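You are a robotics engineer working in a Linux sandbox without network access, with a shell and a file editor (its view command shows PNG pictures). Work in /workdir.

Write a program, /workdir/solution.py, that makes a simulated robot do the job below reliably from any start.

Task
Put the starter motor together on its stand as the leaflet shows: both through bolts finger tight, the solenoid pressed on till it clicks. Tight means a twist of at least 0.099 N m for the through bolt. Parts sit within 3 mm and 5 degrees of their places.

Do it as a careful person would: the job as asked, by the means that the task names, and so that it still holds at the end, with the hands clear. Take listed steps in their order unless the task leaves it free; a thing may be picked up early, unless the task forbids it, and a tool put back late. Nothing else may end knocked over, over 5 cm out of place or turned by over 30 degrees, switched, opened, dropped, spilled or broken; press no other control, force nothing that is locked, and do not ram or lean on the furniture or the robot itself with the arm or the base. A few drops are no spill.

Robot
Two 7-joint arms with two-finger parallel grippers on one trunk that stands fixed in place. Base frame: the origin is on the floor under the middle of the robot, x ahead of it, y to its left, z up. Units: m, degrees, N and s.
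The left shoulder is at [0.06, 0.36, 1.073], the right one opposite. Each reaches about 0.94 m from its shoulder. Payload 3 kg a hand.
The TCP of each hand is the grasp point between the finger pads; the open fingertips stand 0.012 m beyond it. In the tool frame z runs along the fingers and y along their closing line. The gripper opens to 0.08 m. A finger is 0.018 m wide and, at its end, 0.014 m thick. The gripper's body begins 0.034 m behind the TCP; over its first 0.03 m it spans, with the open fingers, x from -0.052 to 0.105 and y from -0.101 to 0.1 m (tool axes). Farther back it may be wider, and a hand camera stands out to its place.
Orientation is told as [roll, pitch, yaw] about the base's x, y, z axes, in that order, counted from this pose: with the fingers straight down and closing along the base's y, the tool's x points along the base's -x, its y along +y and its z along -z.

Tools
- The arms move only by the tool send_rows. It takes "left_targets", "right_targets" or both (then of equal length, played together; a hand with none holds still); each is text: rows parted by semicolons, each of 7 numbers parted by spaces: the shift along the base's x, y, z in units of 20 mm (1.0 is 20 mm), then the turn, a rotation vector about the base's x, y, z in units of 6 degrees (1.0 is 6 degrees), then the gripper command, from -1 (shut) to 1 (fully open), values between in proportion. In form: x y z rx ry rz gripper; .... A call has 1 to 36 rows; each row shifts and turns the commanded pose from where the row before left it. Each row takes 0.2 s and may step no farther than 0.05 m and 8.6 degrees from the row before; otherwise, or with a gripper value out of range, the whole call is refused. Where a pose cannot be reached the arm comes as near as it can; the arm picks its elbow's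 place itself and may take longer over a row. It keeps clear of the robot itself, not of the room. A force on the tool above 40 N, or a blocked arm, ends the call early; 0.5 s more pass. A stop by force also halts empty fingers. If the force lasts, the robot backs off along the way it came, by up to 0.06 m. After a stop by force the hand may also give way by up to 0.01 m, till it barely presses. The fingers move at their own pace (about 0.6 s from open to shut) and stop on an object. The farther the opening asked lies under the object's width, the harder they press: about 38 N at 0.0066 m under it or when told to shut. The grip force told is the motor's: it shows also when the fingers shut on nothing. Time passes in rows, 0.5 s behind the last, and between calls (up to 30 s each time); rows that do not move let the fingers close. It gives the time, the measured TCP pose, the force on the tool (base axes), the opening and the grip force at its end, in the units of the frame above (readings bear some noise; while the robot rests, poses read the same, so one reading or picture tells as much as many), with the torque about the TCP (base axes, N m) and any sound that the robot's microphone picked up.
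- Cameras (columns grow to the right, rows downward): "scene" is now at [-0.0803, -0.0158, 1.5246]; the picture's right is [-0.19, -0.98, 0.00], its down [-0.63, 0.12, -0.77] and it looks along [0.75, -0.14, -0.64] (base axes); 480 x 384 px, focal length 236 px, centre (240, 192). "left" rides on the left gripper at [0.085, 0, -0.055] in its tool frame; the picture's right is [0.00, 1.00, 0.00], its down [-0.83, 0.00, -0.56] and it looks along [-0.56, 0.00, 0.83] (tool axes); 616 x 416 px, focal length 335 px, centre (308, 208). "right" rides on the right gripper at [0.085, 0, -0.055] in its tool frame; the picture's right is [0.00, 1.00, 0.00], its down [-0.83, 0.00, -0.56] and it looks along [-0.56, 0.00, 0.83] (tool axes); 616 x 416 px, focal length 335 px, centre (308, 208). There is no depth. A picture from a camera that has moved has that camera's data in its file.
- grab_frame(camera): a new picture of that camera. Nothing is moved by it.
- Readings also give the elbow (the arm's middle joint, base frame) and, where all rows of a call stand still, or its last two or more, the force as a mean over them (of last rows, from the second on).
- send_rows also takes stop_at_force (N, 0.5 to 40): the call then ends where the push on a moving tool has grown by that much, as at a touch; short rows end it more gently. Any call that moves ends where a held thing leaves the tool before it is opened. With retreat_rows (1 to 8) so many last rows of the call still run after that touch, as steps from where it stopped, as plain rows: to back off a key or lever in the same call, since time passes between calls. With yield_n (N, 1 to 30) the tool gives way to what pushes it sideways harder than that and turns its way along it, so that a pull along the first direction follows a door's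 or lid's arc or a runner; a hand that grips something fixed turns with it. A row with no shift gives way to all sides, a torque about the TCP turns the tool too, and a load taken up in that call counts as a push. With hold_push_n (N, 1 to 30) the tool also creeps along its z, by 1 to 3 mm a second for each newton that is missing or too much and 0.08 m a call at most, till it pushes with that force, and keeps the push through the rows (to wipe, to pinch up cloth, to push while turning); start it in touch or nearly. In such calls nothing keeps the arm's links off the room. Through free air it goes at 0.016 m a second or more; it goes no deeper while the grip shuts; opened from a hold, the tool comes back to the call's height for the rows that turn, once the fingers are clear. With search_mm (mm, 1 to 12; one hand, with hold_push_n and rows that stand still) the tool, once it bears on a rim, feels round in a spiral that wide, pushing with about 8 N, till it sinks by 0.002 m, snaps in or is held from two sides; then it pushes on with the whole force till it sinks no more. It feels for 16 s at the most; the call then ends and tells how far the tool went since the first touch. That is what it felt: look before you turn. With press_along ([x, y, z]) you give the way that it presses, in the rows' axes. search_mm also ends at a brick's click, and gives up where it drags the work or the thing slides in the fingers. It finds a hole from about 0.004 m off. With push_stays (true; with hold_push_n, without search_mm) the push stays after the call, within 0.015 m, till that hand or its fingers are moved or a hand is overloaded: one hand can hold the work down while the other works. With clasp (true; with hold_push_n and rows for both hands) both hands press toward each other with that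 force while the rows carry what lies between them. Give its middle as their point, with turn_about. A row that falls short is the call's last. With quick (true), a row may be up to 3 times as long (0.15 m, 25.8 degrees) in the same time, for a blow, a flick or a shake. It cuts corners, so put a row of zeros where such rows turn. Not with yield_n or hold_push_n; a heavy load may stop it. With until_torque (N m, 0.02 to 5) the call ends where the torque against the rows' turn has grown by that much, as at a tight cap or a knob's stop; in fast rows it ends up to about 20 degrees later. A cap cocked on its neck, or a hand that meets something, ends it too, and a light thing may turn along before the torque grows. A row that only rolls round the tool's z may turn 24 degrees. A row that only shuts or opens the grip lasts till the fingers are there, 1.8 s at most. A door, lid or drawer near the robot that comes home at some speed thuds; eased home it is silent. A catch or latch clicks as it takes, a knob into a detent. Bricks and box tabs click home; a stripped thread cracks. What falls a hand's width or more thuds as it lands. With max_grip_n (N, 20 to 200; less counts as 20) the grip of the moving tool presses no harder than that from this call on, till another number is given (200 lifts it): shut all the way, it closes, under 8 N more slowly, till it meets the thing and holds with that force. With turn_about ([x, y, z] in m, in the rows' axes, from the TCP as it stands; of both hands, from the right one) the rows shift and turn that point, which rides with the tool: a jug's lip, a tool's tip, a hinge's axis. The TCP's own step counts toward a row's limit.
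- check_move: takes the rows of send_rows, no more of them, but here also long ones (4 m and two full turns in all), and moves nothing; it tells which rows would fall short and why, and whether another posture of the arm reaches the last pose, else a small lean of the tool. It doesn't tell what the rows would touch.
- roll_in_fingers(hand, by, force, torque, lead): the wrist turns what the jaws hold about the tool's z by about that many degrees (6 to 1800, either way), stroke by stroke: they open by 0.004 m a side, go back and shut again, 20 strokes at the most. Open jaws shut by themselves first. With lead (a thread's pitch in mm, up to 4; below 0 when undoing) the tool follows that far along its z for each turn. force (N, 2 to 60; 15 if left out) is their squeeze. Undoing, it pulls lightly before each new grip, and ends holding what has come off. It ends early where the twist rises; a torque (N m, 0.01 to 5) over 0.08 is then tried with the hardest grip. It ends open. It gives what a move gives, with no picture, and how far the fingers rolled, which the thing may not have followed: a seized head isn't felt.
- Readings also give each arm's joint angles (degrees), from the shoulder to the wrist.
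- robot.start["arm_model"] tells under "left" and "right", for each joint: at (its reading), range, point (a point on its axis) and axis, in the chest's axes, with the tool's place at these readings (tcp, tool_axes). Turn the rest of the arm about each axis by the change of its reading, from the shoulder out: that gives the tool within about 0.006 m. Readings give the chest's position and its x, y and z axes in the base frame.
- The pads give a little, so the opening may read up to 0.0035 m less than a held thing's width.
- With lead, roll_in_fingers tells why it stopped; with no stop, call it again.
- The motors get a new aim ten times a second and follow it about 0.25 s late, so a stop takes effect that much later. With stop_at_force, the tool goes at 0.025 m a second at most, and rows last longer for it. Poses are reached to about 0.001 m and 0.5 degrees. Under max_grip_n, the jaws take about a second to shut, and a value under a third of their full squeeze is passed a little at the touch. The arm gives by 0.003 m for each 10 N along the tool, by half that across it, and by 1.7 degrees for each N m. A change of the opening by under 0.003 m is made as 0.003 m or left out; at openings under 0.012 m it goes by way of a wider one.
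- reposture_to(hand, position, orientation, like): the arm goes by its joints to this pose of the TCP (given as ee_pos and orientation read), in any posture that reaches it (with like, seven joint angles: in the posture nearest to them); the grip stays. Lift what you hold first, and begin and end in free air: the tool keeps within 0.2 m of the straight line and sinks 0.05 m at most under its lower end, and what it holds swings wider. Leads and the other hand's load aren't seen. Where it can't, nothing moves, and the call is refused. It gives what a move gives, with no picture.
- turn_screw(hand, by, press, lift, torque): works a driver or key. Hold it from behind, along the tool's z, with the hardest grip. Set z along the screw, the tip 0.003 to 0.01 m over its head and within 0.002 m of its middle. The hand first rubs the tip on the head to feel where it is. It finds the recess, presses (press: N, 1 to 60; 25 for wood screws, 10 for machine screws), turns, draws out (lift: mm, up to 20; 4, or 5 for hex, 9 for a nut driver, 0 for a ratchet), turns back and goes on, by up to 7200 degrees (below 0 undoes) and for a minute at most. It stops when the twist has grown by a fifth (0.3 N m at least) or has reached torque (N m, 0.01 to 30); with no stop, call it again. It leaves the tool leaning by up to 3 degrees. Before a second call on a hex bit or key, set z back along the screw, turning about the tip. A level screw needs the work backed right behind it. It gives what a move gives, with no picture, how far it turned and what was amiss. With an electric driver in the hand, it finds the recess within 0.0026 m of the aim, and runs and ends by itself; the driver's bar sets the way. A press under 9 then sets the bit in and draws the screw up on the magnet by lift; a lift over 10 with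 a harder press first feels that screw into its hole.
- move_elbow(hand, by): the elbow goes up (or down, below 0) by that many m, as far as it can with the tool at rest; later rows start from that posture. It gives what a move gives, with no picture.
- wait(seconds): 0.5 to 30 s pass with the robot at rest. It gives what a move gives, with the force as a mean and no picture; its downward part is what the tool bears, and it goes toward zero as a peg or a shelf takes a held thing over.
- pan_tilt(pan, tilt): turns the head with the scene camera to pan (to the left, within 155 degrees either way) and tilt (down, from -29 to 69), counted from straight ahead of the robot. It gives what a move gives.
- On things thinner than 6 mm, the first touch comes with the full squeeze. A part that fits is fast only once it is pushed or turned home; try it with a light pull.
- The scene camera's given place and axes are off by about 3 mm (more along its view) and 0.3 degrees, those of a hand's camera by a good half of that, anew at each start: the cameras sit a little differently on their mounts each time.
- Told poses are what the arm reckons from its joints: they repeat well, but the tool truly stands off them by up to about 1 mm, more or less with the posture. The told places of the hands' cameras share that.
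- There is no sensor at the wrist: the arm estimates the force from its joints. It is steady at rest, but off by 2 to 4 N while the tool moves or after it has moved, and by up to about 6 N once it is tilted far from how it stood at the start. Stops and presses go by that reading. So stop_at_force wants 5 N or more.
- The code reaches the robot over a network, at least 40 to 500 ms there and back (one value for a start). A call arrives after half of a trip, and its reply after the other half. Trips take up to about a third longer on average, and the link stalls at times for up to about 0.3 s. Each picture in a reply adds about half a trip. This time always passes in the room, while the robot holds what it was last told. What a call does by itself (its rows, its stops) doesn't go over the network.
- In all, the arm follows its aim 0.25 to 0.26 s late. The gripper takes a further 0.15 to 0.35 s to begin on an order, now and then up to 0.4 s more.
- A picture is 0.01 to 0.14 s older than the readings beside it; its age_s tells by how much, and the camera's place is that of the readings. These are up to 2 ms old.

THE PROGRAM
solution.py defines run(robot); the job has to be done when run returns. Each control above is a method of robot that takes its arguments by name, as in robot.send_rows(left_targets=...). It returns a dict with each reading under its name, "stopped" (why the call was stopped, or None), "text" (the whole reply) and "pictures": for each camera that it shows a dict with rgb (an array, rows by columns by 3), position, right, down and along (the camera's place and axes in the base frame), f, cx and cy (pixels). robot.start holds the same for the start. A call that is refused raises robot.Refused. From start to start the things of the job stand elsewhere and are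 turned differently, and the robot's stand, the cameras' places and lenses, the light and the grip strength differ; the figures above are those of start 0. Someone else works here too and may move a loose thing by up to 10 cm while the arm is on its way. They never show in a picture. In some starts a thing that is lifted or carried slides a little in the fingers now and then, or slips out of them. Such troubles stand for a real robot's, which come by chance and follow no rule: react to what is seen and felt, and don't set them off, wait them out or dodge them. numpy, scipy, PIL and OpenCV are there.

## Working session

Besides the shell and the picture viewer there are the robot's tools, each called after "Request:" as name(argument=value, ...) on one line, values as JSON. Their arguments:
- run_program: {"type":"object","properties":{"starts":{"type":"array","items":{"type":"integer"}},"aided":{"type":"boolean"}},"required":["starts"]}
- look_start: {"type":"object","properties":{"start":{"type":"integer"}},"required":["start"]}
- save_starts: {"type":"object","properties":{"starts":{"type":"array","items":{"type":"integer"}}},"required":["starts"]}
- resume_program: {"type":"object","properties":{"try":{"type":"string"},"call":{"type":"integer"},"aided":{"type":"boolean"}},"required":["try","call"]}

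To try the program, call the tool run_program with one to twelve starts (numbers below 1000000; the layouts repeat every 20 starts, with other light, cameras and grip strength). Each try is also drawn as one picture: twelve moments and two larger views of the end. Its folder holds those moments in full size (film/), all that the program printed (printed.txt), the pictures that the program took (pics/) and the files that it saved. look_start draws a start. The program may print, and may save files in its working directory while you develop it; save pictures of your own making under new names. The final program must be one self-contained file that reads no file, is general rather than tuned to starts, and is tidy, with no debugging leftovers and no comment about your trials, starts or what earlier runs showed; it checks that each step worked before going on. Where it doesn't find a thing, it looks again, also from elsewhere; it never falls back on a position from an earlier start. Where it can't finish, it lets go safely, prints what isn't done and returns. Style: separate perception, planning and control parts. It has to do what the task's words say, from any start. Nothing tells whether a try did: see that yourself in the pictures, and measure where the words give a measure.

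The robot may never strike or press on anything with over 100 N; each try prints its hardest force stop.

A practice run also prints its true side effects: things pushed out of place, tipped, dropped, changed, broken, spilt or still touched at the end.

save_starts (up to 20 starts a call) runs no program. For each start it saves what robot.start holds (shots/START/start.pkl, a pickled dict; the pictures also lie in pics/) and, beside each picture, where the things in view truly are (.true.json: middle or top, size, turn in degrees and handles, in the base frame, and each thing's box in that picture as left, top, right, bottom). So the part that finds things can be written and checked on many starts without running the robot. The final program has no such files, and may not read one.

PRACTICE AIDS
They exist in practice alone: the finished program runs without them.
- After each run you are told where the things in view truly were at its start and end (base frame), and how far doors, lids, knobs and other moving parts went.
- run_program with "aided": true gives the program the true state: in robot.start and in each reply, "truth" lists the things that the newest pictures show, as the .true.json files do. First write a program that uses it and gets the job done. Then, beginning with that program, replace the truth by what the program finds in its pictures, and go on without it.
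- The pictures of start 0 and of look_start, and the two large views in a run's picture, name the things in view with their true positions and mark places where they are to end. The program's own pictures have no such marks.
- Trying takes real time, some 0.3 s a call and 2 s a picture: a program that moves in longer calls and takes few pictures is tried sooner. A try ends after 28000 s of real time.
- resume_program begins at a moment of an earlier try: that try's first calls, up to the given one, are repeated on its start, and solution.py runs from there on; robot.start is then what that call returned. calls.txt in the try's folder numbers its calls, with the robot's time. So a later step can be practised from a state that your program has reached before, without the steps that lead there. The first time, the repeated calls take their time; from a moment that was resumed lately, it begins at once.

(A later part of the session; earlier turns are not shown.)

```bash
cd /workdir && cat src/c_perception.py
```

```text
# =============================================================================
# Perception
# =============================================================================

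CAMERA = Pose([0.085, 0.0, -0.055],
              np.array([[0.0, 1.0, 0.0], [-0.8269, 0.0, -0.56236], [-0.56236, 0.0, 0.8269]]).T)

# Straight edges of one finger pad in the tool frame (y counted from the jaw's
# face), each with the sign of the brightness step across it.
PAD_EDGES = MM * np.array([[[9.0, -0.32, 9.09], [9.0, 8.70, 9.29]],
                           [[9.0, 9.12, 7.14], [9.0, 9.18, -4.37]],
                           [[-9.0, 1.51, -5.33], [-9.0, 7.62, -5.50]],
                           [[4.89, 8.87, -5.0], [-7.15, 8.88, -5.0]]])
PAD_EDGE_SIGNS = np.array([-1.0, -1.0, 1.0, -1.0])

# Boxes (low and high corner) that cover one finger, in the same frame.
FINGER_BOXES = MM * np.array([[[-10.0, -0.5, -6.5], [10.0, 15.5, 13.0]],
                              [[-11.0, 7.0, -15.0], [11.0, 23.0, -4.0]],
                              [[-12.0, 12.0, -36.0], [12.0, 29.0, -13.0]]])


def sample(image, pixels, method=cv2.INTER_LINEAR):
    """Values of an image at an array of (column, row) positions."""
    count = pixels.size // 2
    table = np.zeros((count // 256 + 1, 256, 2), np.float32)
    table.reshape(-1, 2)[:count] = pixels.reshape(-1, 2)
    values = cv2.remap(image, table, None, method, borderMode=cv2.BORDER_REPLICATE)
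    return values.reshape((-1,) + image.shape[2:])[:count].reshape(pixels.shape[:-1] + image.shape[2:])


def batches(items, size):
    """The items in lots that fit into memory when each one takes `size` samples."""
    return np.array_split(items, len(items) * size // 100000 + 1)


def peak(profiles, offsets, weights=1.0):
    """Sub-sample position and height of the highest point of each profile."""
    index = (profiles * weights)[..., 1:-1].argmax(-1)[..., None] + 1
    before, top, after = (np.take_along_axis(profiles, index + i, -1)[..., 0] for i in (-1, 0, 1))
    shift = 0.5 * (before - after) / np.minimum(before - 2 * top + after, -1e-6)
    return offsets[index[..., 0]] + np.clip(shift, -1, 1) * (offsets[1] - offsets[0]), top


class View:
    """A picture with the pose of its camera and, for a hand camera, of the hand."""

    def __init__(self, picture, camera, tool=None, opening=None):
        self.rgb = np.asarray(picture["rgb"], np.float32)
        self.focal = picture["f"]
        self.centre = np.array([picture["cx"], picture["cy"]]) - 0.5
        self.size = np.array(self.rgb.shape[1::-1])
        self.camera, self.tool, self.opening = camera, tool, opening
        self.tone = cv2.GaussianBlur(np.sqrt(self.rgb + 20.0), (0, 0), 0.6)
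        self.slope = [cv2.Sobel(self.tone, cv2.CV_32F, dx, 1 - dx, ksize=3) / 8 for dx in (1, 0)]

    @cached_property
    def tint(self):
        """Warmth, hue and brightness of each pixel against the table, which is the bluest large thing in view."""
        levels = np.log(cv2.GaussianBlur(self.rgb, (0, 0), 0.8) + 10.0)
        some = levels[::4, ::4].reshape(-1, 3)
        blueness = some[:, 2] - some[:, 0]
        red, green, blue = np.moveaxis(levels - np.median(some[blueness > np.percentile(blueness, 75)], 0), -1, 0)
        return np.stack([red - blue, (red + blue) / 2 - green, green], -1)

    def likeness(self, colours):
        """How well each pixel matches one of the colours, from 0 to 1."""
        misses = [(((self.tint - np.float32(mean)) / np.float32(spread)) ** 2).sum(-1) for mean, spread in colours]
        return 1 / (1 + (np.min(misses, 0) / 1.8) ** 2)

    def cover(self, placed):
        """A mask of the pixels that the fingers and the placed shapes take up."""
        mask = np.zeros(self.rgb.shape[:2], np.float32)
        solids = [pose.apply(face) for shape, pose in placed for face in shape.circles()]
        if self.tool is not None:
            solids += [self.tool.apply((np.array(list(product(*box.T))) + [0, self.opening / 2, 0]) * [1, side, 1])
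                       for box in FINGER_BOXES for side in (1, -1)]
        for solid in solids:
            if self.camera.local(solid)[:, 2].min() > 0.01:
                cv2.fillConvexPoly(mask, cv2.convexHull(np.rint(self.project(solid)).astype(np.int32)), 1.0)
        mask = cv2.dilate(mask, np.ones((3, 3)))
        mask[[0, -1]] = mask[:, [0, -1]] = 1.0
        return mask

    def project(self, points):
        local = self.camera.local(points)
        return local[..., :2] / np.maximum(local[..., 2:], 1e-3) * self.focal + self.centre

    def normals(self, points, tangents):
        """Picture positions of edge points and the unit normals of the edges there."""
        pixels = self.project(points)
        along = unit(self.project(points + 1e-4 * tangents) - pixels)
        return pixels, np.stack([-along[..., 1], along[..., 0]], -1)

    def shows(self, points, margin=3.0):
        """Which points lie inside the picture and are not behind a finger."""
        pixels = self.project(points)
        seen = ((pixels > margin) & (pixels < self.size - 1 - margin)).all(-1)
        if self.tool is None:
            return seen
        for side in (1.0, -1.0):
            mirror, jaw = np.array([1.0, side, 1.0]), np.array([0.0, self.opening / 2, 0.0])
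            eye = self.tool.local(self.camera.p) * mirror - jaw
            sight = self.tool.local(points) * mirror - jaw - eye
            sight = np.where(np.abs(sight) < 1e-9, 1e-9, sight)
            for low, high in FINGER_BOXES:
                a, b = (low - eye) / sight, (high - eye) / sight
                enter, leave = np.minimum(a, b).max(-1), np.maximum(a, b).min(-1)
                seen &= (enter > leave) | (enter > 1.0)
        return seen


def calibrate_mount(picture, opening):
    """Where a hand camera really sits on its hand, from the open pads in its picture.

    Returns the shift (m, tool frame), the roll (degrees) and the remaining misfit (px).
    """
    grey = cv2.GaussianBlur(np.asarray(picture["rgb"], np.float32).mean(-1), (0, 0), 0.6)
    share = np.linspace(0, 1, 14)[:, None]
    points = PAD_EDGES[:, None, 0] * (1 - share) + PAD_EDGES[:, None, 1] * share + [0, opening / 2, 0]
    tangents = np.broadcast_to((PAD_EDGES[:, 1] - PAD_EDGES[:, 0])[:, None], points.shape)
    points, tangents = (np.stack([a, a * [1, -1, 1]]) for a in (points, unit(tangents)))
    signs = np.outer([1.0, -1.0], PAD_EDGE_SIGNS)[..., None]
    view = View(picture, CAMERA)

    def outline(mount):
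        view.camera = mounted_camera(mount[:3] * MM, mount[3])
        return view.normals(points, tangents)

    mount = np.zeros(4)
    for span in (14.0, 6.0, 2.5, 2.0):
        pixels, normals = outline(mount)
        offsets = np.arange(-span - 0.5, span + 0.51, 0.25)
        across = sample(grey, pixels[..., None, :] + normals[..., None, :] * offsets[:, None],
                        cv2.INTER_CUBIC).mean(2)
        gaps, contrast = peak((across[..., 4:] - across[..., :-4]) * signs, offsets[2:-2])
        jacobian = np.stack([((outline(mount + 0.01 * step)[0] - pixels) * normals).sum(-1).mean(2).ravel() / 0.01
                             for step in np.eye(4)], -1)
        trust = np.clip(contrast.ravel() / 15, 0.02, 1.0) ** 2
        weights = trust
        for _ in range(5):
            change = np.linalg.solve(jacobian.T @ (jacobian * weights[:, None]) + np.diag([0.01, 0.01, 0.01, 0.1]),
                                     jacobian.T @ (weights * gaps.ravel()))
            misfit = gaps.ravel() - jacobian @ change
            weights = trust / (1 + (4 * misfit / span) ** 2)
        mount += change
    return mount[:3] * MM, mount[3], float(np.sqrt(np.mean(misfit ** 2)))


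def mounted_camera(shift, roll):
    return Pose(CAMERA.p + shift, CAMERA.R @ about_z(roll))


@dataclass
class Fit:
    """A measured pose, with the share of the shape's edges that were found where it puts them."""
    pose: Pose
    support: float
    points: int


def in_sight(points, view, placed):
    """Which points the view shows, with none of the placed shapes in front of them."""
    seen = view.shows(points)
    for shape, pose in placed:
        seen[seen] = ~shape.hides(pose.local(points[seen]), pose.local(view.camera.p))
    return seen


def visible_edges(shape, pose, view, others=(), spacing=2.5):
    """Edge points and tangents (base frame) of a placed shape that the view can see."""
    eye = pose.local(view.camera.p)
    points, tangents = shape.edges(eye, spacing * np.linalg.norm(eye - shape.middle) / view.focal)
    points, tangents = pose.apply(points), tangents @ pose.R.T
    keep = in_sight(points, view, [(shape, pose), *others])
    return points[keep], tangents[keep]


def edge_strength(view, pixels, normals):
    """How clearly an edge with the given normal runs through each pixel, from 0 to 1."""
    dx, dy = (sample(slope, pixels) for slope in view.slope)
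    nx, ny = normals[..., :1], normals[..., 1:]
    across = ((dx * nx + dy * ny) ** 2).sum(-1)
    along = ((dy * nx - dx * ny) ** 2).sum(-1)
    return np.sqrt(across / (across + 12 * along + 0.15))


def slide_shape(shape, pose, views, shifts, others=()):
    """Mean edge strength of the shape after each of the given shifts."""
    total, count = np.zeros(len(shifts)), 0
    for view in views:
        points, tangents = visible_edges(shape, pose, view, others, spacing=4.0)
        if len(points):
            normals = view.normals(points, tangents)[1]
            total += np.concatenate([edge_strength(view, view.project(points + some[:, None]), normals).sum(1)
                                     for some in batches(shifts, len(points))])
            count += len(points)
    return total / max(count, 1)


def grid(*axes):
    """All sums of multiples of the axes; each is given as (direction, reach, step)."""
    shifts = np.zeros((1, 3))
    for direction, reach, step in axes:
        count = int(np.ceil(reach / step))
        line = np.arange(-count, count + 1)[:, None] * step * np.asarray(direction)
        shifts = (shifts[:, None] + line).reshape(-1, 3)
    return shifts


def refine(shape, pose, views, slack, others=(), axes=np.eye(3), prior=None, pivot=None,
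           spans=(3.0, 2.0, 1.5, 1.5)):
    """Fits a shape's edges to the pictures.

    `slack` tells how far the pose may plausibly lie from `prior`: three shifts
    (mm) and three turns (degrees, about `pivot`), along the columns of `axes`.
    """
    prior = prior or pose
    pivot = shape.middle if pivot is None else pivot
    stiffness = np.diag(1 / np.maximum(slack, 1e-3) ** 2)
    for span in spans:
        centre = pose.apply(pivot)
        rows, gaps, strengths = [], [], []
        for view in views:
            points, tangents = visible_edges(shape, pose, view, others)
            if not len(points):
                continue
            pixels, normals = view.normals(points, tangents)
            offsets = np.arange(-span - 1.0, span + 1.01, 0.5)
            line = pixels[:, None] + normals[:, None] * offsets[:, None]
            tone = sum(sample(view.tone, line + side * normals[:, None, ::-1] * [-1, 1], cv2.INTER_CUBIC)
                       for side in (-1.0, 0.0, 1.0)) / 3
            step = np.linalg.norm(tone[:, 2:] - tone[:, :-2], axis=-1)
            crest = np.pad((step[:, 1:-1] >= step[:, :-2]) & (step[:, 1:-1] >= step[:, 2:]), ((0, 0), (1, 1)))
            gap, height = peak(step, offsets[1:-1], crest * np.exp(-(offsets[1:-1] / span) ** 2))
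            motions = [MM * axis + 0 * points for axis in axes.T]
            motions += [np.radians(1.0) * np.cross(axis, points - centre) for axis in axes.T]
            rows.append(np.stack([((view.project(points + 0.01 * motion) - pixels) * normals).sum(-1) / 0.01
                                  for motion in motions], -1))
            gaps.append(gap)
            strengths.append(crest.any(1) * height ** 2 / (height ** 2 + 0.15))
        if not rows:
            return Fit(pose, 0.0, 0)
        jacobian, gap, strength = (np.concatenate(a) for a in (rows, gaps, strengths))
        strayed = np.concatenate([(centre - prior.apply(pivot)) / MM @ axes,
                                  rotation_vector(pose.R @ prior.R.T) @ axes])
        misfit = gap
        for scale in np.linspace(span / 2, span / 3.5, 4):
            weights = strength / (1 + (misfit / scale) ** 2) ** 2
            information = jacobian.T @ (jacobian * weights[:, None]) + stiffness
            change = np.linalg.solve(information, jacobian.T @ (weights * gap) - stiffness @ strayed)
            misfit = gap - jacobian @ change
        pose = pose.turned(rotation(axes @ change[3:]), centre).shifted(MM * axes @ change[:3])
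    support = float(np.mean(strength * (np.abs(misfit) < 0.8)))
    return Fit(pose, support, len(gap))


def polish(shape, pose, views, slack, turns, others=()):
    """The best of the fits that start from the pose and from it turned a little either way about its own axes."""
    starts = [pose.turned(rotation(side * pose.R @ turn), pose.apply(shape.middle)) for turn in turns for side in (1, -1)]
    return max((refine(shape, start, views, slack, others) for start in [pose] + starts), key=lambda fit: fit.support)


def best_yaw(shape, pose, views, others=()):
    """The pose turned about its own axis to where its edges match best."""
    for reach, step in ((shape.period / 2, 5.0), (4.0, 2.0)):
        turned = [Pose(pose.p, pose.R @ about_z(angle)) for angle in np.arange(-reach, reach + 0.1, step)]
        pose = max(turned, key=lambda option: slide_shape(shape, option, views, np.zeros((1, 3)), others)[0])
    return pose


def sight_thread(pose, view):
    """Tips a bolt toward or away from the camera till its bright thread begins where the picture shows it."""
    head = pose.apply(UP * BOLT_HEAD)
    side = unit(np.cross(pose.R[:, 2], head - view.camera.p))
    angles = np.arange(-14.0, 14.0, 0.1)
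    heights = BOLT_THREAD + MM * np.array([-2.2, -1.2, 1.2, 2.2, 6.0, 12.0, 20.0, 30.0])
    facing = pose.apply(UP * heights[:, None]) + 2.5 * MM * np.cross(pose.R[:, 2], side) - head
    points = head + np.stack([facing @ rotation(side * angle).T for angle in angles])
    tones = sum(sample(view.tone, view.project(points + side * offset * MM)) for offset in (-1, 0, 1))[..., :2].mean(-1) / 3
    step = tones[:, :2].mean(1) - tones[:, 2:4].mean(1) - np.abs(np.diff(tones[:, 2:])).sum(1)
    best = np.argmax(step - 0.003 * angles ** 2)
    if step[best] < 0.5:
        return None
    return pose.turned(rotation(side * angles[best]), head)


def measure_bolt(pose, view, others=()):
    """Fits a bolt whose head lies about where `pose` puts it."""
    head = UP * BOLT_HEAD
    sight = unit((pose.apply(head) - view.camera.p) * [1, 1, 0])
    axes = np.stack([sight, np.cross(UP, sight), UP], -1)
    swings = [pose.turned(rotation(sight * angle), pose.apply(head)) for angle in np.arange(-6, 6.1, 0.25)]
    pose = max(swings, key=lambda option: slide_shape(BOLT, option, [view], np.zeros((1, 3)), others)[0])
< truncated lines 296-329 >
...ine(shape, pose, views, slack, others, spans=(3.0, 2.0)).pose
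        fit = polish(shape, best_yaw(shape, pose, views, others), views, slack, [4 * UP], others)
        return replace(fit, pose=centre_brushes(fit.pose, views, others)) if shape is BRUSH_HOLDER else fit
    return refine(shape, pose, views, slack, others)


def measure_held(part, expected, view):
    """Fits a part between the fingers; `expected` is its pose in the tool frame, from which it may have slid."""
    shape, pose = part.shape, view.tool @ expected
    closing = view.tool.R[:, 1]
    axes = np.stack([unit(np.cross(closing, UP)), closing, UP], -1)
    pivot = pose.local(view.tool.p)

    def fitted(start, prior):
        if shape is BOLT:
            return measure_bolt(start, view)
        return refine(shape, start, [view], (0.6, 0.5, 0.6, 0.5, 1.0, 0.0), axes=axes, prior=prior,
                      pivot=pivot, spans=(4.0, 3.0, 2.0, 1.5, 1.5))

    shifts = grid((axes[:, 0], 2 * MM, 0.5 * MM), (UP, 2 * MM, 0.25 * MM))
    fit = fitted(pose.shifted(shifts[slide_shape(shape, pose, [view], shifts).argmax()]), pose)
    shifts = grid((axes[:, 0], 2.4 * MM, 0.6 * MM), (UP, 6 * MM, 0.4 * MM)) - 4 * MM * UP
    starts = []
    for angle in np.arange(-15.0, 15.1, 3.0):
        swung = pose.turned(rotation(closing * angle), view.tool.p)
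        strengths = slide_shape(shape, swung, [view], shifts)
        starts.append((strengths.max(), swung.shifted(shifts[strengths.argmax()])))
    slid = max((fitted(start, start) for _, start in sorted(starts, key=lambda entry: -entry[0])[:3]),
               key=lambda option: option.support)
    dev_note("   slid?", round(fit.support, 2), round(slid.support, 2), dev_mm(slid.pose.apply(pivot) - fit.pose.apply(pivot)), rotation_vector(slid.pose.R @ fit.pose.R.T).round(1))  #DEV
    shown = np.linalg.norm(view.project(slid.pose.apply(shape.skin)) - view.project(fit.pose.apply(shape.skin)), axis=1)
    dev_note("      px", round(shown.max(), 1), round(shown.mean(), 1))  #DEV
    return slid if slid.support > fit.support + 0.06 and shown.mean() > 2.5 else fit


def measure_seated(shape, seat, heights, views, others):
    """Fits a part that sits on the axis of `seat`, between the two heights over it."""
    shifts = grid(([1, 0, 0], MM, 0.5 * MM), ([0, 1, 0], MM, 0.5 * MM), (UP, np.ptp(heights) / 2, 0.4 * MM))
    shifts += UP * np.mean(heights)
    strengths = slide_shape(shape, seat, views, shifts, others) - 30 * np.hypot(shifts[:, 0], shifts[:, 1])
    return refine(shape, seat.shifted(shifts[strengths.argmax()]), views, (0.7, 0.7, 1.5, 0.7, 0.7, 3.0), others)


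def measure_head(seat, views, others):
    """Fits the head of a bolt that hangs in its ear; `seat` is the bolt's pose where its thread begins to bite."""
    options = [measure_seated(BOLT_HEAD_ONLY, upright(seat.p, yaw), (-8 * MM, 7 * MM), views, others) for yaw in (0, 15, 30, 45)]
    return max(options, key=lambda option: option.support)


def colour_share(shape, pose, views, others, colours):
    """How well the views show the colours where the placed shape should be seen, from 0 to 1."""
    spots = pose.apply(shape.spots(300))
    values = np.concatenate([sample(view.likeness(colours), view.project(spots[in_sight(spots, view, others)])) for view in views])
    return float(values.sum() / (len(values) + 1))


class Colouring:
    """Where some views show certain colours; what the fingers and the placed shapes take up does not count."""

    def __init__(self, views, colours, placed=(), ground=(TABLE_BLUE,)):
        self.maps = []
        for view in views:
            free = 1.0 - view.cover(placed)
            own, other = view.likeness(colours), view.likeness(ground)
            self.maps.append((view, np.stack([own * free, other * free, free], -1)))

    def blobs(self, spots, places, reach=None):
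        """For each place: how well the colours show on the spots, and the ground on a ring round them."""
        middle = spots.mean(0)
        reach = reach or np.linalg.norm(spots - middle, axis=1).max() + 5 * MM
        total, weight = np.full(len(places), 0.3 * np.log(0.1)), np.full(len(places), 0.3)
        for view, layers in self.maps:
            centres = view.project(places + middle)
            for shown in batches(np.flatnonzero(((centres > 0) & (centres < view.size)).all(1)), len(spots) + 8):
                own, _, seen = sample(layers, view.project(places[shown, None] + spots)).mean(1).T
                sizes = view.focal * reach / np.linalg.norm(places[shown] + middle - view.camera.p, axis=1)
                ring = centres[shown, None] + sizes[:, None, None] * circle(1.0, 0.0, 8)[:, :2]
                _, ground, free = sample(layers, ring).mean(1).T
                total[shown] += seen ** 2 * np.log(own / (seen + 0.01) * (0.5 + 0.5 * (ground + 0.1) / (free + 0.2)) + 0.03)
                weight[shown] += seen ** 2
        return np.exp(total / weight)

    def contrast(self, shape, middles, turns):
        """For poses given by the shape's middle and axes: how well it stands out from the ground there."""
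        spots = middles[:, None] + (shape.spots(24) - shape.middle) @ np.swapaxes(turns, 1, 2)
        axes, total, weight = turns[:, :, 2], np.zeros(len(turns)), 0.4
        for view, layers in self.maps:
            sight = unit(view.camera.p - middles)
            side = unit(np.cross(axes, sight))
            angles = np.degrees(np.arccos(np.clip((sight * axes).sum(1), -1.0, 1.0)))
            frames = np.stack([np.cross(side, axes), side, axes], 1)
            outline = shape.outlines[np.rint(angles / 5).astype(int)].reshape(len(middles), -1, 3) @ frames
            values = sample(layers, view.project(np.concatenate([spots, middles[:, None] + outline], 1)))
            own, ground, seen = np.moveaxis(values, -1, 0)
            body, (inside, outside) = (own + seen) / 2 - 1.5 * ground, np.split(ground[:, 24:], 2, 1)
            total += body[:, :24].mean(1) + 2 * ((seen[:, 24:64] - inside) * outside).mean(1)
            weight += seen.mean(1)
        return total / weight / 3


def best_places(scores, places, count, apart):
    """The best few of the places, each some way from the better ones, with their scores."""
    scores, least = scores.copy(), 0.5 * scores.max()
    for _ in range(count):
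        best = scores.argmax()
        if scores[best] <= least:
            return
        yield places[best], scores[best]
        scores[np.linalg.norm(places - places[best], axis=1) < apart] = 0.0


def clearest(views, shape, pose, others, count):
    """The views that show most of the placed shape."""
    amounts = [len(visible_edges(shape, pose, view, others, spacing=5.0)[0]) for view in views]
    return [views[i] for i in np.argsort(amounts)[::-1][:count] if amounts[i] > 0.3 * max(amounts)]


def measure_housing(pose, views):
    """Fits the nose housing from a pose that may be off by a few millimetres and degrees."""
    options = [measure_resting(HOUSING, upright(pose.p, pose.yaw + turn), views, 5 * MM, (), (4.0, 4.0, 3.0, 0.0, 0.0, 5.0))
               for turn in (-4.0, -2.0, 0.0, 2.0, 4.0)]
    return max(options, key=lambda option: option.support)


def find_housing(space, views):
    """Looks for the nose housing on its red stand at all the places given; gives its fit, or None."""
    body = np.concatenate([circle(26 * MM, 0.0, 6), circle(12 * MM, -10 * MM, 3)])
    plate = np.concatenate([circle(50 * MM, -40 * MM, 8), circle(66 * MM, -76 * MM, 8)])
    scores = Colouring(views, [ALUMINIUM], ground=[STAND_RED]).blobs(body, space) * Colouring(views, [STAND_RED]).blobs(plate, space)
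    fits = []
    for place, _ in best_places(scores, space, 3, 0.04):
        seeing = clearest(views, HOUSING_BORE, Pose(place), (), 3)
        shifts = grid(([1, 0, 0], 0.03, 0.002), ([0, 1, 0], 0.03, 0.002), (UP, 0.036, 0.003))
        for shift, _ in best_places(slide_shape(HOUSING_BORE, Pose(place), seeing, shifts), shifts, 3, 0.008):
            pose = best_yaw(HOUSING, Pose(place + shift), seeing)
            pose = refine(HOUSING, pose, seeing[:1], (4.0, 4.0, 6.0, 0.0, 0.0, 5.0), spans=(4.0, 3.0)).pose
            fits.append(measure_housing(pose, seeing[:1]))
    return max((fit for fit in fits if fit.support > 0.5), key=lambda fit: fit.support, default=None)


def find_standing(part, area, views, placed):
    """Looks for an upright part all over an area of the table; gives its fit, or None."""
    shape = part.shape
    stance = Pose(UP * RACK_FLOOR * bool(part.rack))
    spots = shape.spots(400)
    spots = spots[spots[:, 2] >= (BOLT_HEAD - 5 * MM if shape is BOLT else part.rack)]
    colouring = Colouring(views, COLOURS[shape], placed, [TABLE_BLUE] + [BROWN, CREAM] * bool(part.rack))
    scores = colouring.blobs(stance.apply(spots[::max(1, len(spots) // 24)]), area)
    found = []
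    for place, score in best_places(scores, area, 10, max(0.02, shape.radius)):
        pose = stance.shifted(place)
        near = [(other, at) for other, at in placed if flat_distance(at.p, place) < 0.16]
        near += [(rack_shape(part.rack), pose)] * bool(part.rack)
        fits = [measure_resting(shape, pose, [view], (16 if part.rack and shape is not BOLT else 7) * MM, near, any_yaw=True)
                for view in clearest(views, shape, pose, near, 2)]
        if fits:
            support = sum(fit.support * fit.points for fit in fits) / (sum(fit.points for fit in fits) + 12)
            fit = max(fits, key=lambda option: option.support * option.points / (option.points + 12))
            found.append((support * score ** 0.5, fit))
            dev_cand(part, fit, score, found[-1][0])  #DEV
    merit, fit = max(found, key=lambda entry: entry[0], default=(0.0, None))
    return fit if merit > 0.28 and fit.support > 0.5 else None


def likely_poses(shape, place, colouring, table, count=30, trials=80):
    """Poses near a place in which the shape stands out best, found by swarms of random trials; best first."""
    random = np.random.default_rng(0)
    spots = shape.spots(100) - shape.middle
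    size = np.linalg.norm(spots, axis=1).max()
    tilts = np.resize([0, 90, 90, 180, 90, 45, 90, 90, 135, 90], count)
    turns = np.array([about_z(137.5 * i) @ rotation([0.0, tilt, 0.0]) for i, tilt in enumerate(tilts)])
    middles = place + turns[:, :, 2] * np.resize([-0.4, 0.0, 0.4], count)[:, None] * shape.height
    for spread in np.geomspace(0.8, 0.02, 14):
        turn, shift = random.normal(size=(2, count * trials, 3)) * random.random((2, count * trials, 3)) ** 2 * spread
        turn[::trials] = shift[::trials] = 0.0
        before = turns.repeat(trials, 0)
        turns = Rotation.from_rotvec(2 * turn).as_matrix() @ before
        pivots = random.uniform(-0.5, 0.5, (count * trials, 1)) * shape.height
        middles = middles.repeat(trials, 0) + size * shift + pivots * (before - turns)[:, :, 2]
        resting = table + 1.5 * MM - (turns[:, 2] @ spots.T).min(1)
        middles[:, 2] = np.maximum(middles[:, 2], resting)
        scores = (colouring.contrast(shape, middles, turns) - np.minimum(5 * (middles[:, 2] - resting), 0.04)
                  - 20 * np.maximum(np.linalg.norm(middles - place, axis=1) - size, 0.0))
        best = np.arange(count) * trials + scores.reshape(count, trials).argmax(1)
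        middles, turns, scores = middles[best], turns[best], scores[best]
    kept = []
    for i in np.argsort(-scores):
        if all(abs(turns[i, :, 2] @ turns[j, :, 2]) < 0.98 or np.linalg.norm(middles[i] - middles[j]) > 0.2 * size for j in kept):
            kept.append(i)
    return [Pose(middles[i], turns[i]) @ Pose(-shape.middle) for i in kept]


LOOSE_SLACK = (3.0, 3.0, 3.0, 8.0, 8.0, 8.0)


def flipped(shape, pose):
    """The pose with the shape's ends exchanged."""
    return pose @ Pose(2 * shape.middle, rotation([180.0, 0.0, 0.0]))


def measure_loose(shape, pose, views, others=(), reach=5 * MM):
    """Fits a part that may lie any way up, from a rough pose."""
    step = 1.5 * min(np.linalg.norm(pose.apply(shape.middle) - view.camera.p) / view.focal for view in views)
    shifts = grid((pose.R[:, 0], reach / 2, step), (pose.R[:, 1], reach / 2, step), (pose.R[:, 2], reach, step))
    pose = pose.shifted(shifts[slide_shape(shape, pose, views, shifts, others).argmax()])
    pose = refine(shape, pose, views, LOOSE_SLACK, others, spans=(6.0, 4.0, 3.0, 2.0)).pose
    if shape.period:
        pose = best_yaw(shape, pose, views, others)
    return refine(shape, pose, views, LOOSE_SLACK, others)


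def find_fallen(shape, space, views, placed, table, count):
    """Looks for a part in any attitude at so many of the places; gives its fits with their merits, best first."""
    def colouring(some):
        return Colouring(some, COLOURS[shape], placed, [TABLE_BLUE, STAND_RED])

    core = min(shape.radius, shape.height / 2, 0.02) / 2 * np.concatenate([np.eye(3), -np.eye(3)])
    scores = colouring(views).blobs(core, space, max(shape.radius, min(shape.height / 2, 0.04)) + 0.008)
    found = []
    for place, _ in best_places(scores, space, count, 0.03):
        near = [(other, at) for other, at in placed if flat_distance(at.p, place) < 0.16]
        colours = colouring([view for view in views if view.shows(place[None])[0]])
        poses = likely_poses(shape, place, colours, table)[:5]
        seeing = clearest(views, shape, poses[0], near, 3)
        if not seeing:
            continue
        fits = [measure_loose(shape, pose, seeing, near) for pose in poses + [flipped(shape, pose) for pose in poses]]
        most = max(fit.points for fit in fits) + 1
        for fit in fits:
            contrast = colours.contrast(shape, fit.pose.apply(shape.middle)[None], fit.pose.R[None])[0]
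            found.append((((fit.support - 0.3) * np.sqrt(fit.points / most) + 0.5) * max(contrast, 0.0), fit))
    return sorted(found, key=lambda entry: -entry[0])


def find_near_seat(part, seat, views, others):
    """Looks for a part that has fallen onto its seat and may be caught on the way in; gives its fit, or None."""
    shape, starts = part.shape, []
    shifts = grid(([1, 0, 0], 0.012, 0.002), ([0, 1, 0], 0.012, 0.002), (UP, 0.008, 0.002))
    for height, tip in product(np.arange(0.006, part.entry + 0.014, 0.016), [0 * UP, *circle(10.0, 0.0, 6), *circle(22.0, 0.0, 8)]):
        pose = seat.turned(rotation(tip), seat.apply(shape.middle)).raised(height)
        strengths = slide_shape(shape, pose, views, shifts, others)
        starts.append((strengths.max(), pose.shifted(shifts[strengths.argmax()])))
    fits = [measure_loose(shape, pose, views, others, 2 * MM) for _, pose in sorted(starts, key=lambda entry: -entry[0])[:8]]
    merits = [fit.support * np.sqrt(colour_share(shape, fit.pose, views, others, COLOURS[shape])) for fit in fits]
    dev_note("   near seat", [(dev_mm(f.pose.p - seat.p), round(f.pose.tilt), round(f.support, 2), round(m, 2)) for f, m in zip(fits, merits)])  #DEV
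    return fits[np.argmax(merits)] if max(merits) > 0.33 else None
```

```bash
cd /workdir && sed -n '1,/===== planet carrier/p' runs/032_start75/out.txt | grep -v "^glide" | cut -c1-220; sed -n '/^def measure_resting/,/^def measure_held/p' src/c_perception.py; sed -n 1,112p src/b_tparts.py
```

```text
  found nose housing (array([ 769.2, -121.1,  828.7]), -0.2, 0.67)
  found nose housing (array([ 770.5, -120.9,  827.3]), -0.2, 0.73)
SNAP at call 12 real 43
===== pinion drive 33.9
  found end cover (array([ 615.2, -385. ,  740.6]), 30.8, 0.76)
  found gear cover (array([742.2, 198.8, 740.4]), -0.0, 0.72)
  found ring gear (array([590.2, 136. , 740.6]), -0.0, 0.81)
  found field yoke (array([ 739.5, -308.2,  739.8]), 0.0, 0.79)
  found brush holder (array([766.8,  25.7, 739.9]), -11.6, 0.88)
  found armature (array([861.9, 139.8, 745.2]), -0.0, 0.77)
  found solenoid (array([ 638.3, -260.6,  740.3]), -17.9, 0.79)
  found pinion drive (array([674.5,  26.1, 740.4]), 0.0, 0.84)
  found planet gear (array([ 671.4, -110.1,  740.3]), -0.0, 0.85)
  found planet gear (array([635.9, -54.8, 740.3]), -0.0, 0.7)
  found planet gear (array([604.2,  -7.5, 740.3]), 0.0, 0.82)
  found planet carrier (array([861. ,  59.6, 745.2]), 0.3, 0.81)
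  found solenoid plunger (array([ 861.8, -306.3,  745.3]), 0.0, 0.53)
  found through bolt (array([ 861.9, -361.5,  745.2]), 2.6, 0.79)
  found through bolt (array([ 861.2, -416.6,  745.3]), 1.5, 0.83)
   check right every row is in reach
plan pinion drive tilt 0 right pick [674.5  26.1 791.9] [ 0. -0. -1.] swing -2 w 26.0 place [ 770.5 -120.9  844.8] [ 0.  0. -1.] swing 26 cost 48   real 138
  fit 12 hover pinion drive moved [-0.5 -0.9  0.2] [ 0. -0.  0.] sup 0.64/398 at [673.9  25.2 740.6] yaw 0.0
grip [-0.1 -0.5  0.2] 26.0 0.0253 37.3 [-1.1 -1.5  0.5]
   slid? 0.68 0.64 [ 0.3  0.3 -0.5] [ 0.4 -0.3 -0. ]
      px 1.1 0.6
  fit 13 held pinion drive moved [ 0.2 -0.2 -0.2] [-0.1  0.6 -0. ] sup 0.68/412 at [ 770.4 -121.9  850.2] yaw 15.1
  fit 13 base nose housing moved [-0.  -0.1 -0.1] [-0.1  0.   0. ] sup 0.77/1224 at [ 770.5 -121.   827.2] yaw -0.1
   slid? 0.65 0.65 [ 0.   0.  -0.1] [ 0.4 -0.4  0. ]
      px 1.0 0.5
  fit 14 held pinion drive moved [-0.1  0.   0. ] [ 0.1  0.2 -0. ] sup 0.65/413 at [ 770.3 -120.9  835.3] yaw 15.1
down False [-0.3 -0.1  0.4] [-0.9 -0.1 -1.4] 0.0253
  TRUTH pinion drive [0.77, -0.12, 0.816] [0.793, 0.84] yaw -89.0 tilt 1
  fit 15 seated colour 0.70 pinion drive moved [-0.5 -0.   0.8] [ 0.  0. -0.] sup 0.61/240 at [ 769.9 -121.1  780. ] yaw 15.1
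  TRUTH pinion drive [0.77, -0.12, 0.801] [0.778, 0.824] yaw -89.0 tilt 0
SNAP at call 46 real 174
===== ring gear 117.1
   check right every row is in reach
plan ring gear tilt 0 right pick [590.2 136.  763.6] [ 0.  0. -1.] swing 2 w 60.0 place [ 770.5 -121.   849.2] [ 0.  0. -1.] swing -4 cost 29   real 176
  fit 17 hover ring gear moved [-0.7 -0.8  0.6] [ 0. -0.  0.] sup 0.87/375 at [589.5 135.1 741.2] yaw -0.0
grip [ 0.  -0.2  0.1] 60.0 0.0587 36.9 [-1.3 -0.1  0.5]
   slid? 0.78 0.77 [ 0.  0. -0.] [ 0. -0. -0.]
      px 0.1 0.0
  fit 18 held ring gear moved [ 0.  -0.2 -0.7] [-0.2  0.2  0. ] sup 0.78/367 at [ 771.4 -120.6  869.7] yaw -29.7
  fit 18 base nose housing moved [0.1 0.2 0.1] [-0.  -0.1 -0.1] sup 0.77/1132 at [ 770.5 -120.8  827.3] yaw -0.2
   slid? 0.76 0.76 [ 0.  0. -0.] [ 0. -0.  0.]
      px 0.1 0.1
  fit 19 held ring gear moved [-0.  0.  0.] [-0.  0.  0.] sup 0.76/368 at [ 771.5 -121.2  835.4] yaw -29.7
   slid? 0.78 0.78 [-0. -0.  0.] [-0.  0.  0.]
      px 0.2 0.1
  fit 20 held ring gear moved [ 0.  0. -0.] [-0. -0.  0.] sup 0.78/368 at [ 770.5 -120.9  835.3] yaw -29.7
down True [ 0.6 -0.2  0.2] [-0.5 -0.6 -0.1] 0.0587
  TRUTH ring gear [0.771, -0.12, 0.838] [0.826, 0.851] yaw -109.0 tilt 0
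  fit 21 seated colour 0.60 ring gear moved [ 1.2 -1.1  1.3] [-0.6 -0.1 -0. ] sup 0.28/356 at [ 771.8 -122.1  827.6] yaw -29.7
  fit 22 seated colour 0.60 ring gear moved [ 1.6 -1.9  1.6] [-1.2 -1.2  0. ] sup 0.36/815 at [ 772.5 -122.9  828. ] yaw -0.2
  TRUTH ring gear [0.772, -0.123, 0.841] [0.825, 0.858] yaw -123.0 tilt 6
SNAP at call 74 real 228
===== planet carrier 166.9
def measure_resting(shape, pose, views, reach, others=(), slack=(3.0, 3.0, 0.5, 0.0, 0.0, 5.0), any_yaw=False):
    """Fits a part that rests within `reach` of `pose`, the same way up."""
    step = 1.3 * min(np.linalg.norm(pose.apply(shape.middle) - view.camera.p) / view.focal for view in views)
    shifts = grid(([1, 0, 0], reach, step), ([0, 1, 0], reach, step))
    pose = pose.shifted(shifts[slide_shape(shape, pose, views, shifts, others).argmax()])
    if shape is BOLT and pose.tilt < STANDING_TILT:
        return measure_bolt(best_yaw(BOLT, pose, views, others), views[-1], others)
    if any_yaw and shape.period:
        pose = refine(shape, pose, views, slack, others, spans=(3.0, 2.0)).pose
        fit = polish(shape, best_yaw(shape, pose, views, others), views, slack, [4 * UP], others)
        return replace(fit, pose=centre_brushes(fit.pose, views, others)) if shape is BRUSH_HOLDER else fit
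    return refine(shape, pose, views, slack, others)


def measure_held(part, expected, view):


MAIN_BORE = (0, 0, [(34, -30, SOFT), (34, 4), (31.7, 4), (30.5, 2.5), (30.5, -0.9), (22.9, -0.9), (20.8, -2.9),
                    (20.8, -30, SOFT)])
HOUSING_BORE = Shape(MAIN_BORE)
HOUSING = Shape(
    MAIN_BORE,
    (0, SOLENOID_OFFSET, [(26, -34, SOFT), (26, 4), (23.7, 4), (22.5, 2.5), (22.5, -1), (6, -1), (4.5, -2.6),
                          (4.5, -34, SOFT)]),
    *around(BOLT_CIRCLE, 2, [(8.5, -34, SOFT), (8.5, 4), (5.5, 4), (3.1, 1.8), (3.1, -34, SOFT)]), period=360)

LUGS = Shape(*[(x, y, [(0, -40), (13, -40), (13, -24), (0, -24)]) for x, y in ((47, 27), (-47, 27), (36, 18), (-36, 18))])

PINION = Shape((0, 0, [(12, 0, SOFT), (12, 14, SOFT), (18.3, 14), (19.8, 16), (19.8, 32.2), (18.3, 34), (13, 34),
                       (13, 46), (8.7, 46), (6.4, 44), (6.4, 0)]))

RING = Shape((0, 0, [(30, 1), (30, 24.5), (22, 24.5, SOFT), (22, 4.8, SOFT), (8.2, 4.8), (6.5, 3.4), (6.5, 0)]))

CARRIER = Shape((0, 0, [(0, 0), (6, 0, SOFT), (6, 73, SOFT), (20.75, 73), (20.75, 77), (0, 77)]),
                *around(PIN_CIRCLE, 3, [(0, 77), (2.75, 77), (2.75, 88, SOFT), (1.3, 91), (0, 91)]), period=120)

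PLANET = Shape((0, 0, [(8.8, 0), (8.8, 13), (3.05, 13), (3.05, 0, SOFT)]))
PLANET_TOP_ONLY = Shape((0, 0, [(8.8, 11, SOFT), (8.8, 13), (3.05, 13), (3.05, 11, SOFT)]))
PIN_POINT_ONLY = Shape((0, 0, [(0, 12.9), (2.5, 12.9), (2.5, 13), (0, 13)]))

GEAR_COVER = Shape((0, 0, [(33.5, 0), (33.5, 10.3), (31.7, 10.3), (30.5, 8.6), (30.5, 6.5), (11, 6.5), (11, 18.5),
                           (8, 18.5), (6.3, 16.6), (6.3, 0, SOFT)]))

ARMATURE = Shape((0, 0, [(0, 0), (5.5, 0, SOFT), (5.5, 28, SOFT), (17, 28, SOFT), (21, 36, SOFT), (22.9, 38), (22.9, 70),
                         (21, 70, SOFT), (16, 77.5, SOFT), (12.7, 77.5), (12.7, 94), (4.5, 94), (4.5, 103.2),
                         (2.9, 105.5), (0, 105.5)]))

YOKE = Shape((0, 0, [(30, 1.6), (30, 67.6), (26.8, 68.2), (26.8, 0, SOFT)]))

BRUSH_HOLDER = Shape((0, 0, [(23.5, 0), (23.5, 4, SOFT), (30, 4), (30, 7), (23, 7), (23, 16), (13.5, 16),
                             (13.5, 0, SOFT)]),
                     lines=repeated(4, [(14.5, 5, 16.3), (22, 5, 16.3)], [(14.5, -5, 16.3), (22, -5, 16.3)]), period=90)

END_COVER = Shape((0, 0, [(26.4, 0), (30, 0), (30, 20), (11, 20), (11, 28.7), (9, 30.5), (0, 30.5), (0, 15), (24.5, 15, SOFT),
                          (24.5, 2)]),
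                  *around(BOLT_CIRCLE, 2, [(8.5, 7), (8.5, 23), (4.9, 23), (3.3, 21.3), (3.3, 7, SOFT)]), period=180)

HEAD_PROFILE = [(7.85, 124.1), (7.85, 125.8), *[(6.4, z, SOFT) for z in (125.8, 128, 130.5, 133, 135)], (0, 135)]
HEXAGON = repeated(6, [(-3.75, 6.5, 135), (3.75, 6.5, 135)], [(7.5, 0, 127), (7.5, 0, 134)])
BOLT = Shape((0, 0, [(0, 0), (1.5, 0, SOFT), (2.5, 1.2), (2.5, 18), (2.5, 124.1, SOFT), *HEAD_PROFILE]),
             lines=HEXAGON, period=60)
BOLT_HEAD_ONLY = Shape((0, 0, [(0, 124.1), *HEAD_PROFILE]), lines=HEXAGON, period=60)
BOLT_HEAD, BOLT_THREAD = 130 * MM, 18 * MM
THREAD_PITCH, THREAD_TRAVEL = 1.0 * MM, 5.1 * MM

PLUNGER = Shape((0, 0, [(0, 0), (3.5, 0, SOFT), (3.5, 15, SOFT), (10, 15), (10, 47.5), (8, 49.7), (0, 49.7)]))

SOLENOID = Shape((0, 0, [(12.3, 0), (21.8, 1.5), (21.8, 49), (20.9, 49, SOFT), (20.9, 59.4), (18, 63), (0, 63), (0, 36),
                         (10.5, 36, SOFT), (10.5, 2, SOFT)]),
                 *around(11, 2, [(0, 63), (5.6, 63, SOFT), (5.6, 66), (3.7, 66, SOFT), (3.7, 74.4), (0, 74.4)]), period=180)

REVERSIBLE = (PLANET, YOKE)

# Colours as (warmth, hue, brightness) against the table's blue, with their tolerances.
TABLE_BLUE = ((0.0, 0.0, 0.0), (0.14, 0.08, 0.8))
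STAND_RED = ((1.4, 0.36, -0.8), (0.45, 0.14, 0.9))
BRASS = ((1.2, -0.2, -0.5), (0.42, 0.11, 0.9))
BROWN = ((1.15, 0.02, -0.5), (0.35, 0.09, 0.8))
COPPER = ((1.45, 0.12, -0.8), (0.5, 0.12, 0.8))
CREAM = ((0.56, -0.05, 0.45), (0.2, 0.06, 0.45))
ALUMINIUM = ((0.46, 0.01, 0.1), (0.18, 0.06, 0.55))
BLACK = ((0.42, 0.03, -1.2), (0.32, 0.09, 0.6))
OLIVE = ((0.65, -0.1, -0.5), (0.28, 0.08, 0.5))

COLOURS = {HOUSING: [ALUMINIUM], PINION: [BLACK, ALUMINIUM], RING: [CREAM], CARRIER: [BLACK, ALUMINIUM],
           PLANET: [BRASS], GEAR_COVER: [BRASS], ARMATURE: [BLACK, COPPER, ALUMINIUM], YOKE: [BLACK],
           BRUSH_HOLDER: [BROWN, BRASS], END_COVER: [ALUMINIUM], BOLT: [BRASS, OLIVE], PLUNGER: [ALUMINIUM],
           SOLENOID: [BLACK, OLIVE, BRASS, COPPER]}


# The stand's two plates and the housing's lugs in the housing's frame: middle, half sizes and top.
STAND_PLATES = MM * np.array([[0, 0, 69, 96, -76], [0, -16, 57, 80, -40], [0, 27, 60, 11, -28]])
TABLE_UNDER_HOUSING = 87 * MM
RACK_FLOOR = 5 * MM
STANDING_TILT = 10.0


def rack_shape(depth):
    """The piece of wooden rack round a part that stands so deep in it."""
    return Shape((0, 0, [(0, -RACK_FLOOR / MM), (30, -RACK_FLOOR / MM), (30, depth / MM), (0, depth / MM)]))


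@dataclass(eq=False)
class Part:
    """One piece of the motor: how it is gripped, where it belongs and where it is.

    `width` is what the jaws close on and `tips` the height on the part of the
    fingers' lowest point. `seat` is the place of its foot in the frame of its
    `base`, and `entry` the height over that place at which it first meets
    anything. A part that the fingers cannot follow into its bore is let go
    `short` of its seat. A `keyed` part has to be turned as in the leaflet. A
    part that cannot stand on its own is kept so deep in a `rack`. A part that has
    left its `last_place` unseen is astray and may lie any way up.
    """
    name: str
    shape: Shape
    width: float = 0.0
    tips: float = 0.0
    base: "Part" = None
    seat: tuple = (0.0, 0.0, 0.0)
    entry: float = 0.0
    short: float = 0.0
    keyed: bool = False
    rack: float = 0.0
    pose: Pose = None
    installed: bool = False
    last_place: np.ndarray = None
```

```bash
cd /workdir && sed -n '/fit 20 held ring/,/===== planet carrier/p' runs/032_start75/out.txt | cut -c1-220; sed -n 60,76p runs/032_start75/calls.txt | cut -c1-330; python3 show.py 032_start75 20,21,22,23,24,29 0.85
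```

```text
  fit 20 held ring gear moved [ 0.  0. -0.] [-0. -0.  0.] sup 0.78/368 at [ 770.5 -120.9  835.3] yaw -29.7
down True [ 0.6 -0.2  0.2] [-0.5 -0.6 -0.1] 0.0587
  TRUTH ring gear [0.771, -0.12, 0.838] [0.826, 0.851] yaw -109.0 tilt 0
glide right [0.4 0.5 0.1] [-0.  -0.1  0. ] J [7.8, 48.2, 15.7, 72.8, -13.4, 60.5, 9.9] 
  fit 21 seated colour 0.60 ring gear moved [ 1.2 -1.1  1.3] [-0.6 -0.1 -0. ] sup 0.28/356 at [ 771.8 -122.1  827.6] yaw -29.7
glide right [ 0.1 -0.5 -1. ] [-0.  -0.1 -0.1] J [7.6, 45.4, 16.1, 71.7, -12.6, 64.3, 9.4] 
glide right [0.6 0.3 0.6] [ 0.3  0.1 -0.1] J [13.4, 43.3, 8.1, 73.8, -5.9, 63.3, 53.5] 
glide right [0.1 0.5 0.4] [ 0.   0.2 -0.1] J [7.4, 43.4, 15.9, 74.8, -12.0, 63.7, 6.1] 
glide right [-0.3 -0.2  0.2] [0.  0.1 0.1] J [1.7, 45.3, 23.5, 73.6, -18.2, 64.7, -42.0] 
  fit 22 seated colour 0.60 ring gear moved [ 1.6 -1.9  1.6] [-1.2 -1.2  0. ] sup 0.36/815 at [ 772.5 -122.9  828. ] yaw -0.2
  TRUTH ring gear [0.772, -0.123, 0.841] [0.825, 0.858] yaw -123.0 tilt 6
SNAP at call 74 real 228
===== planet carrier 166.9
60 146.1 s send_rows
61 146.5 s grab_frame
62 148.5 s send_rows
63 148.8 s grab_frame
64 150.9 s send_rows
65 152.3 s send_rows
66 154.4 s send_rows
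67 154.8 s grab_frame
68 156.2 s send_rows
69 159.4 s send_rows
70 159.8 s grab_frame
71 163.1 s send_rows
72 163.4 s grab_frame
73 166.9 s send_rows
74 167.2 s grab_frame
75 169.0 s send_rows
76 173.3 s send_rows
```

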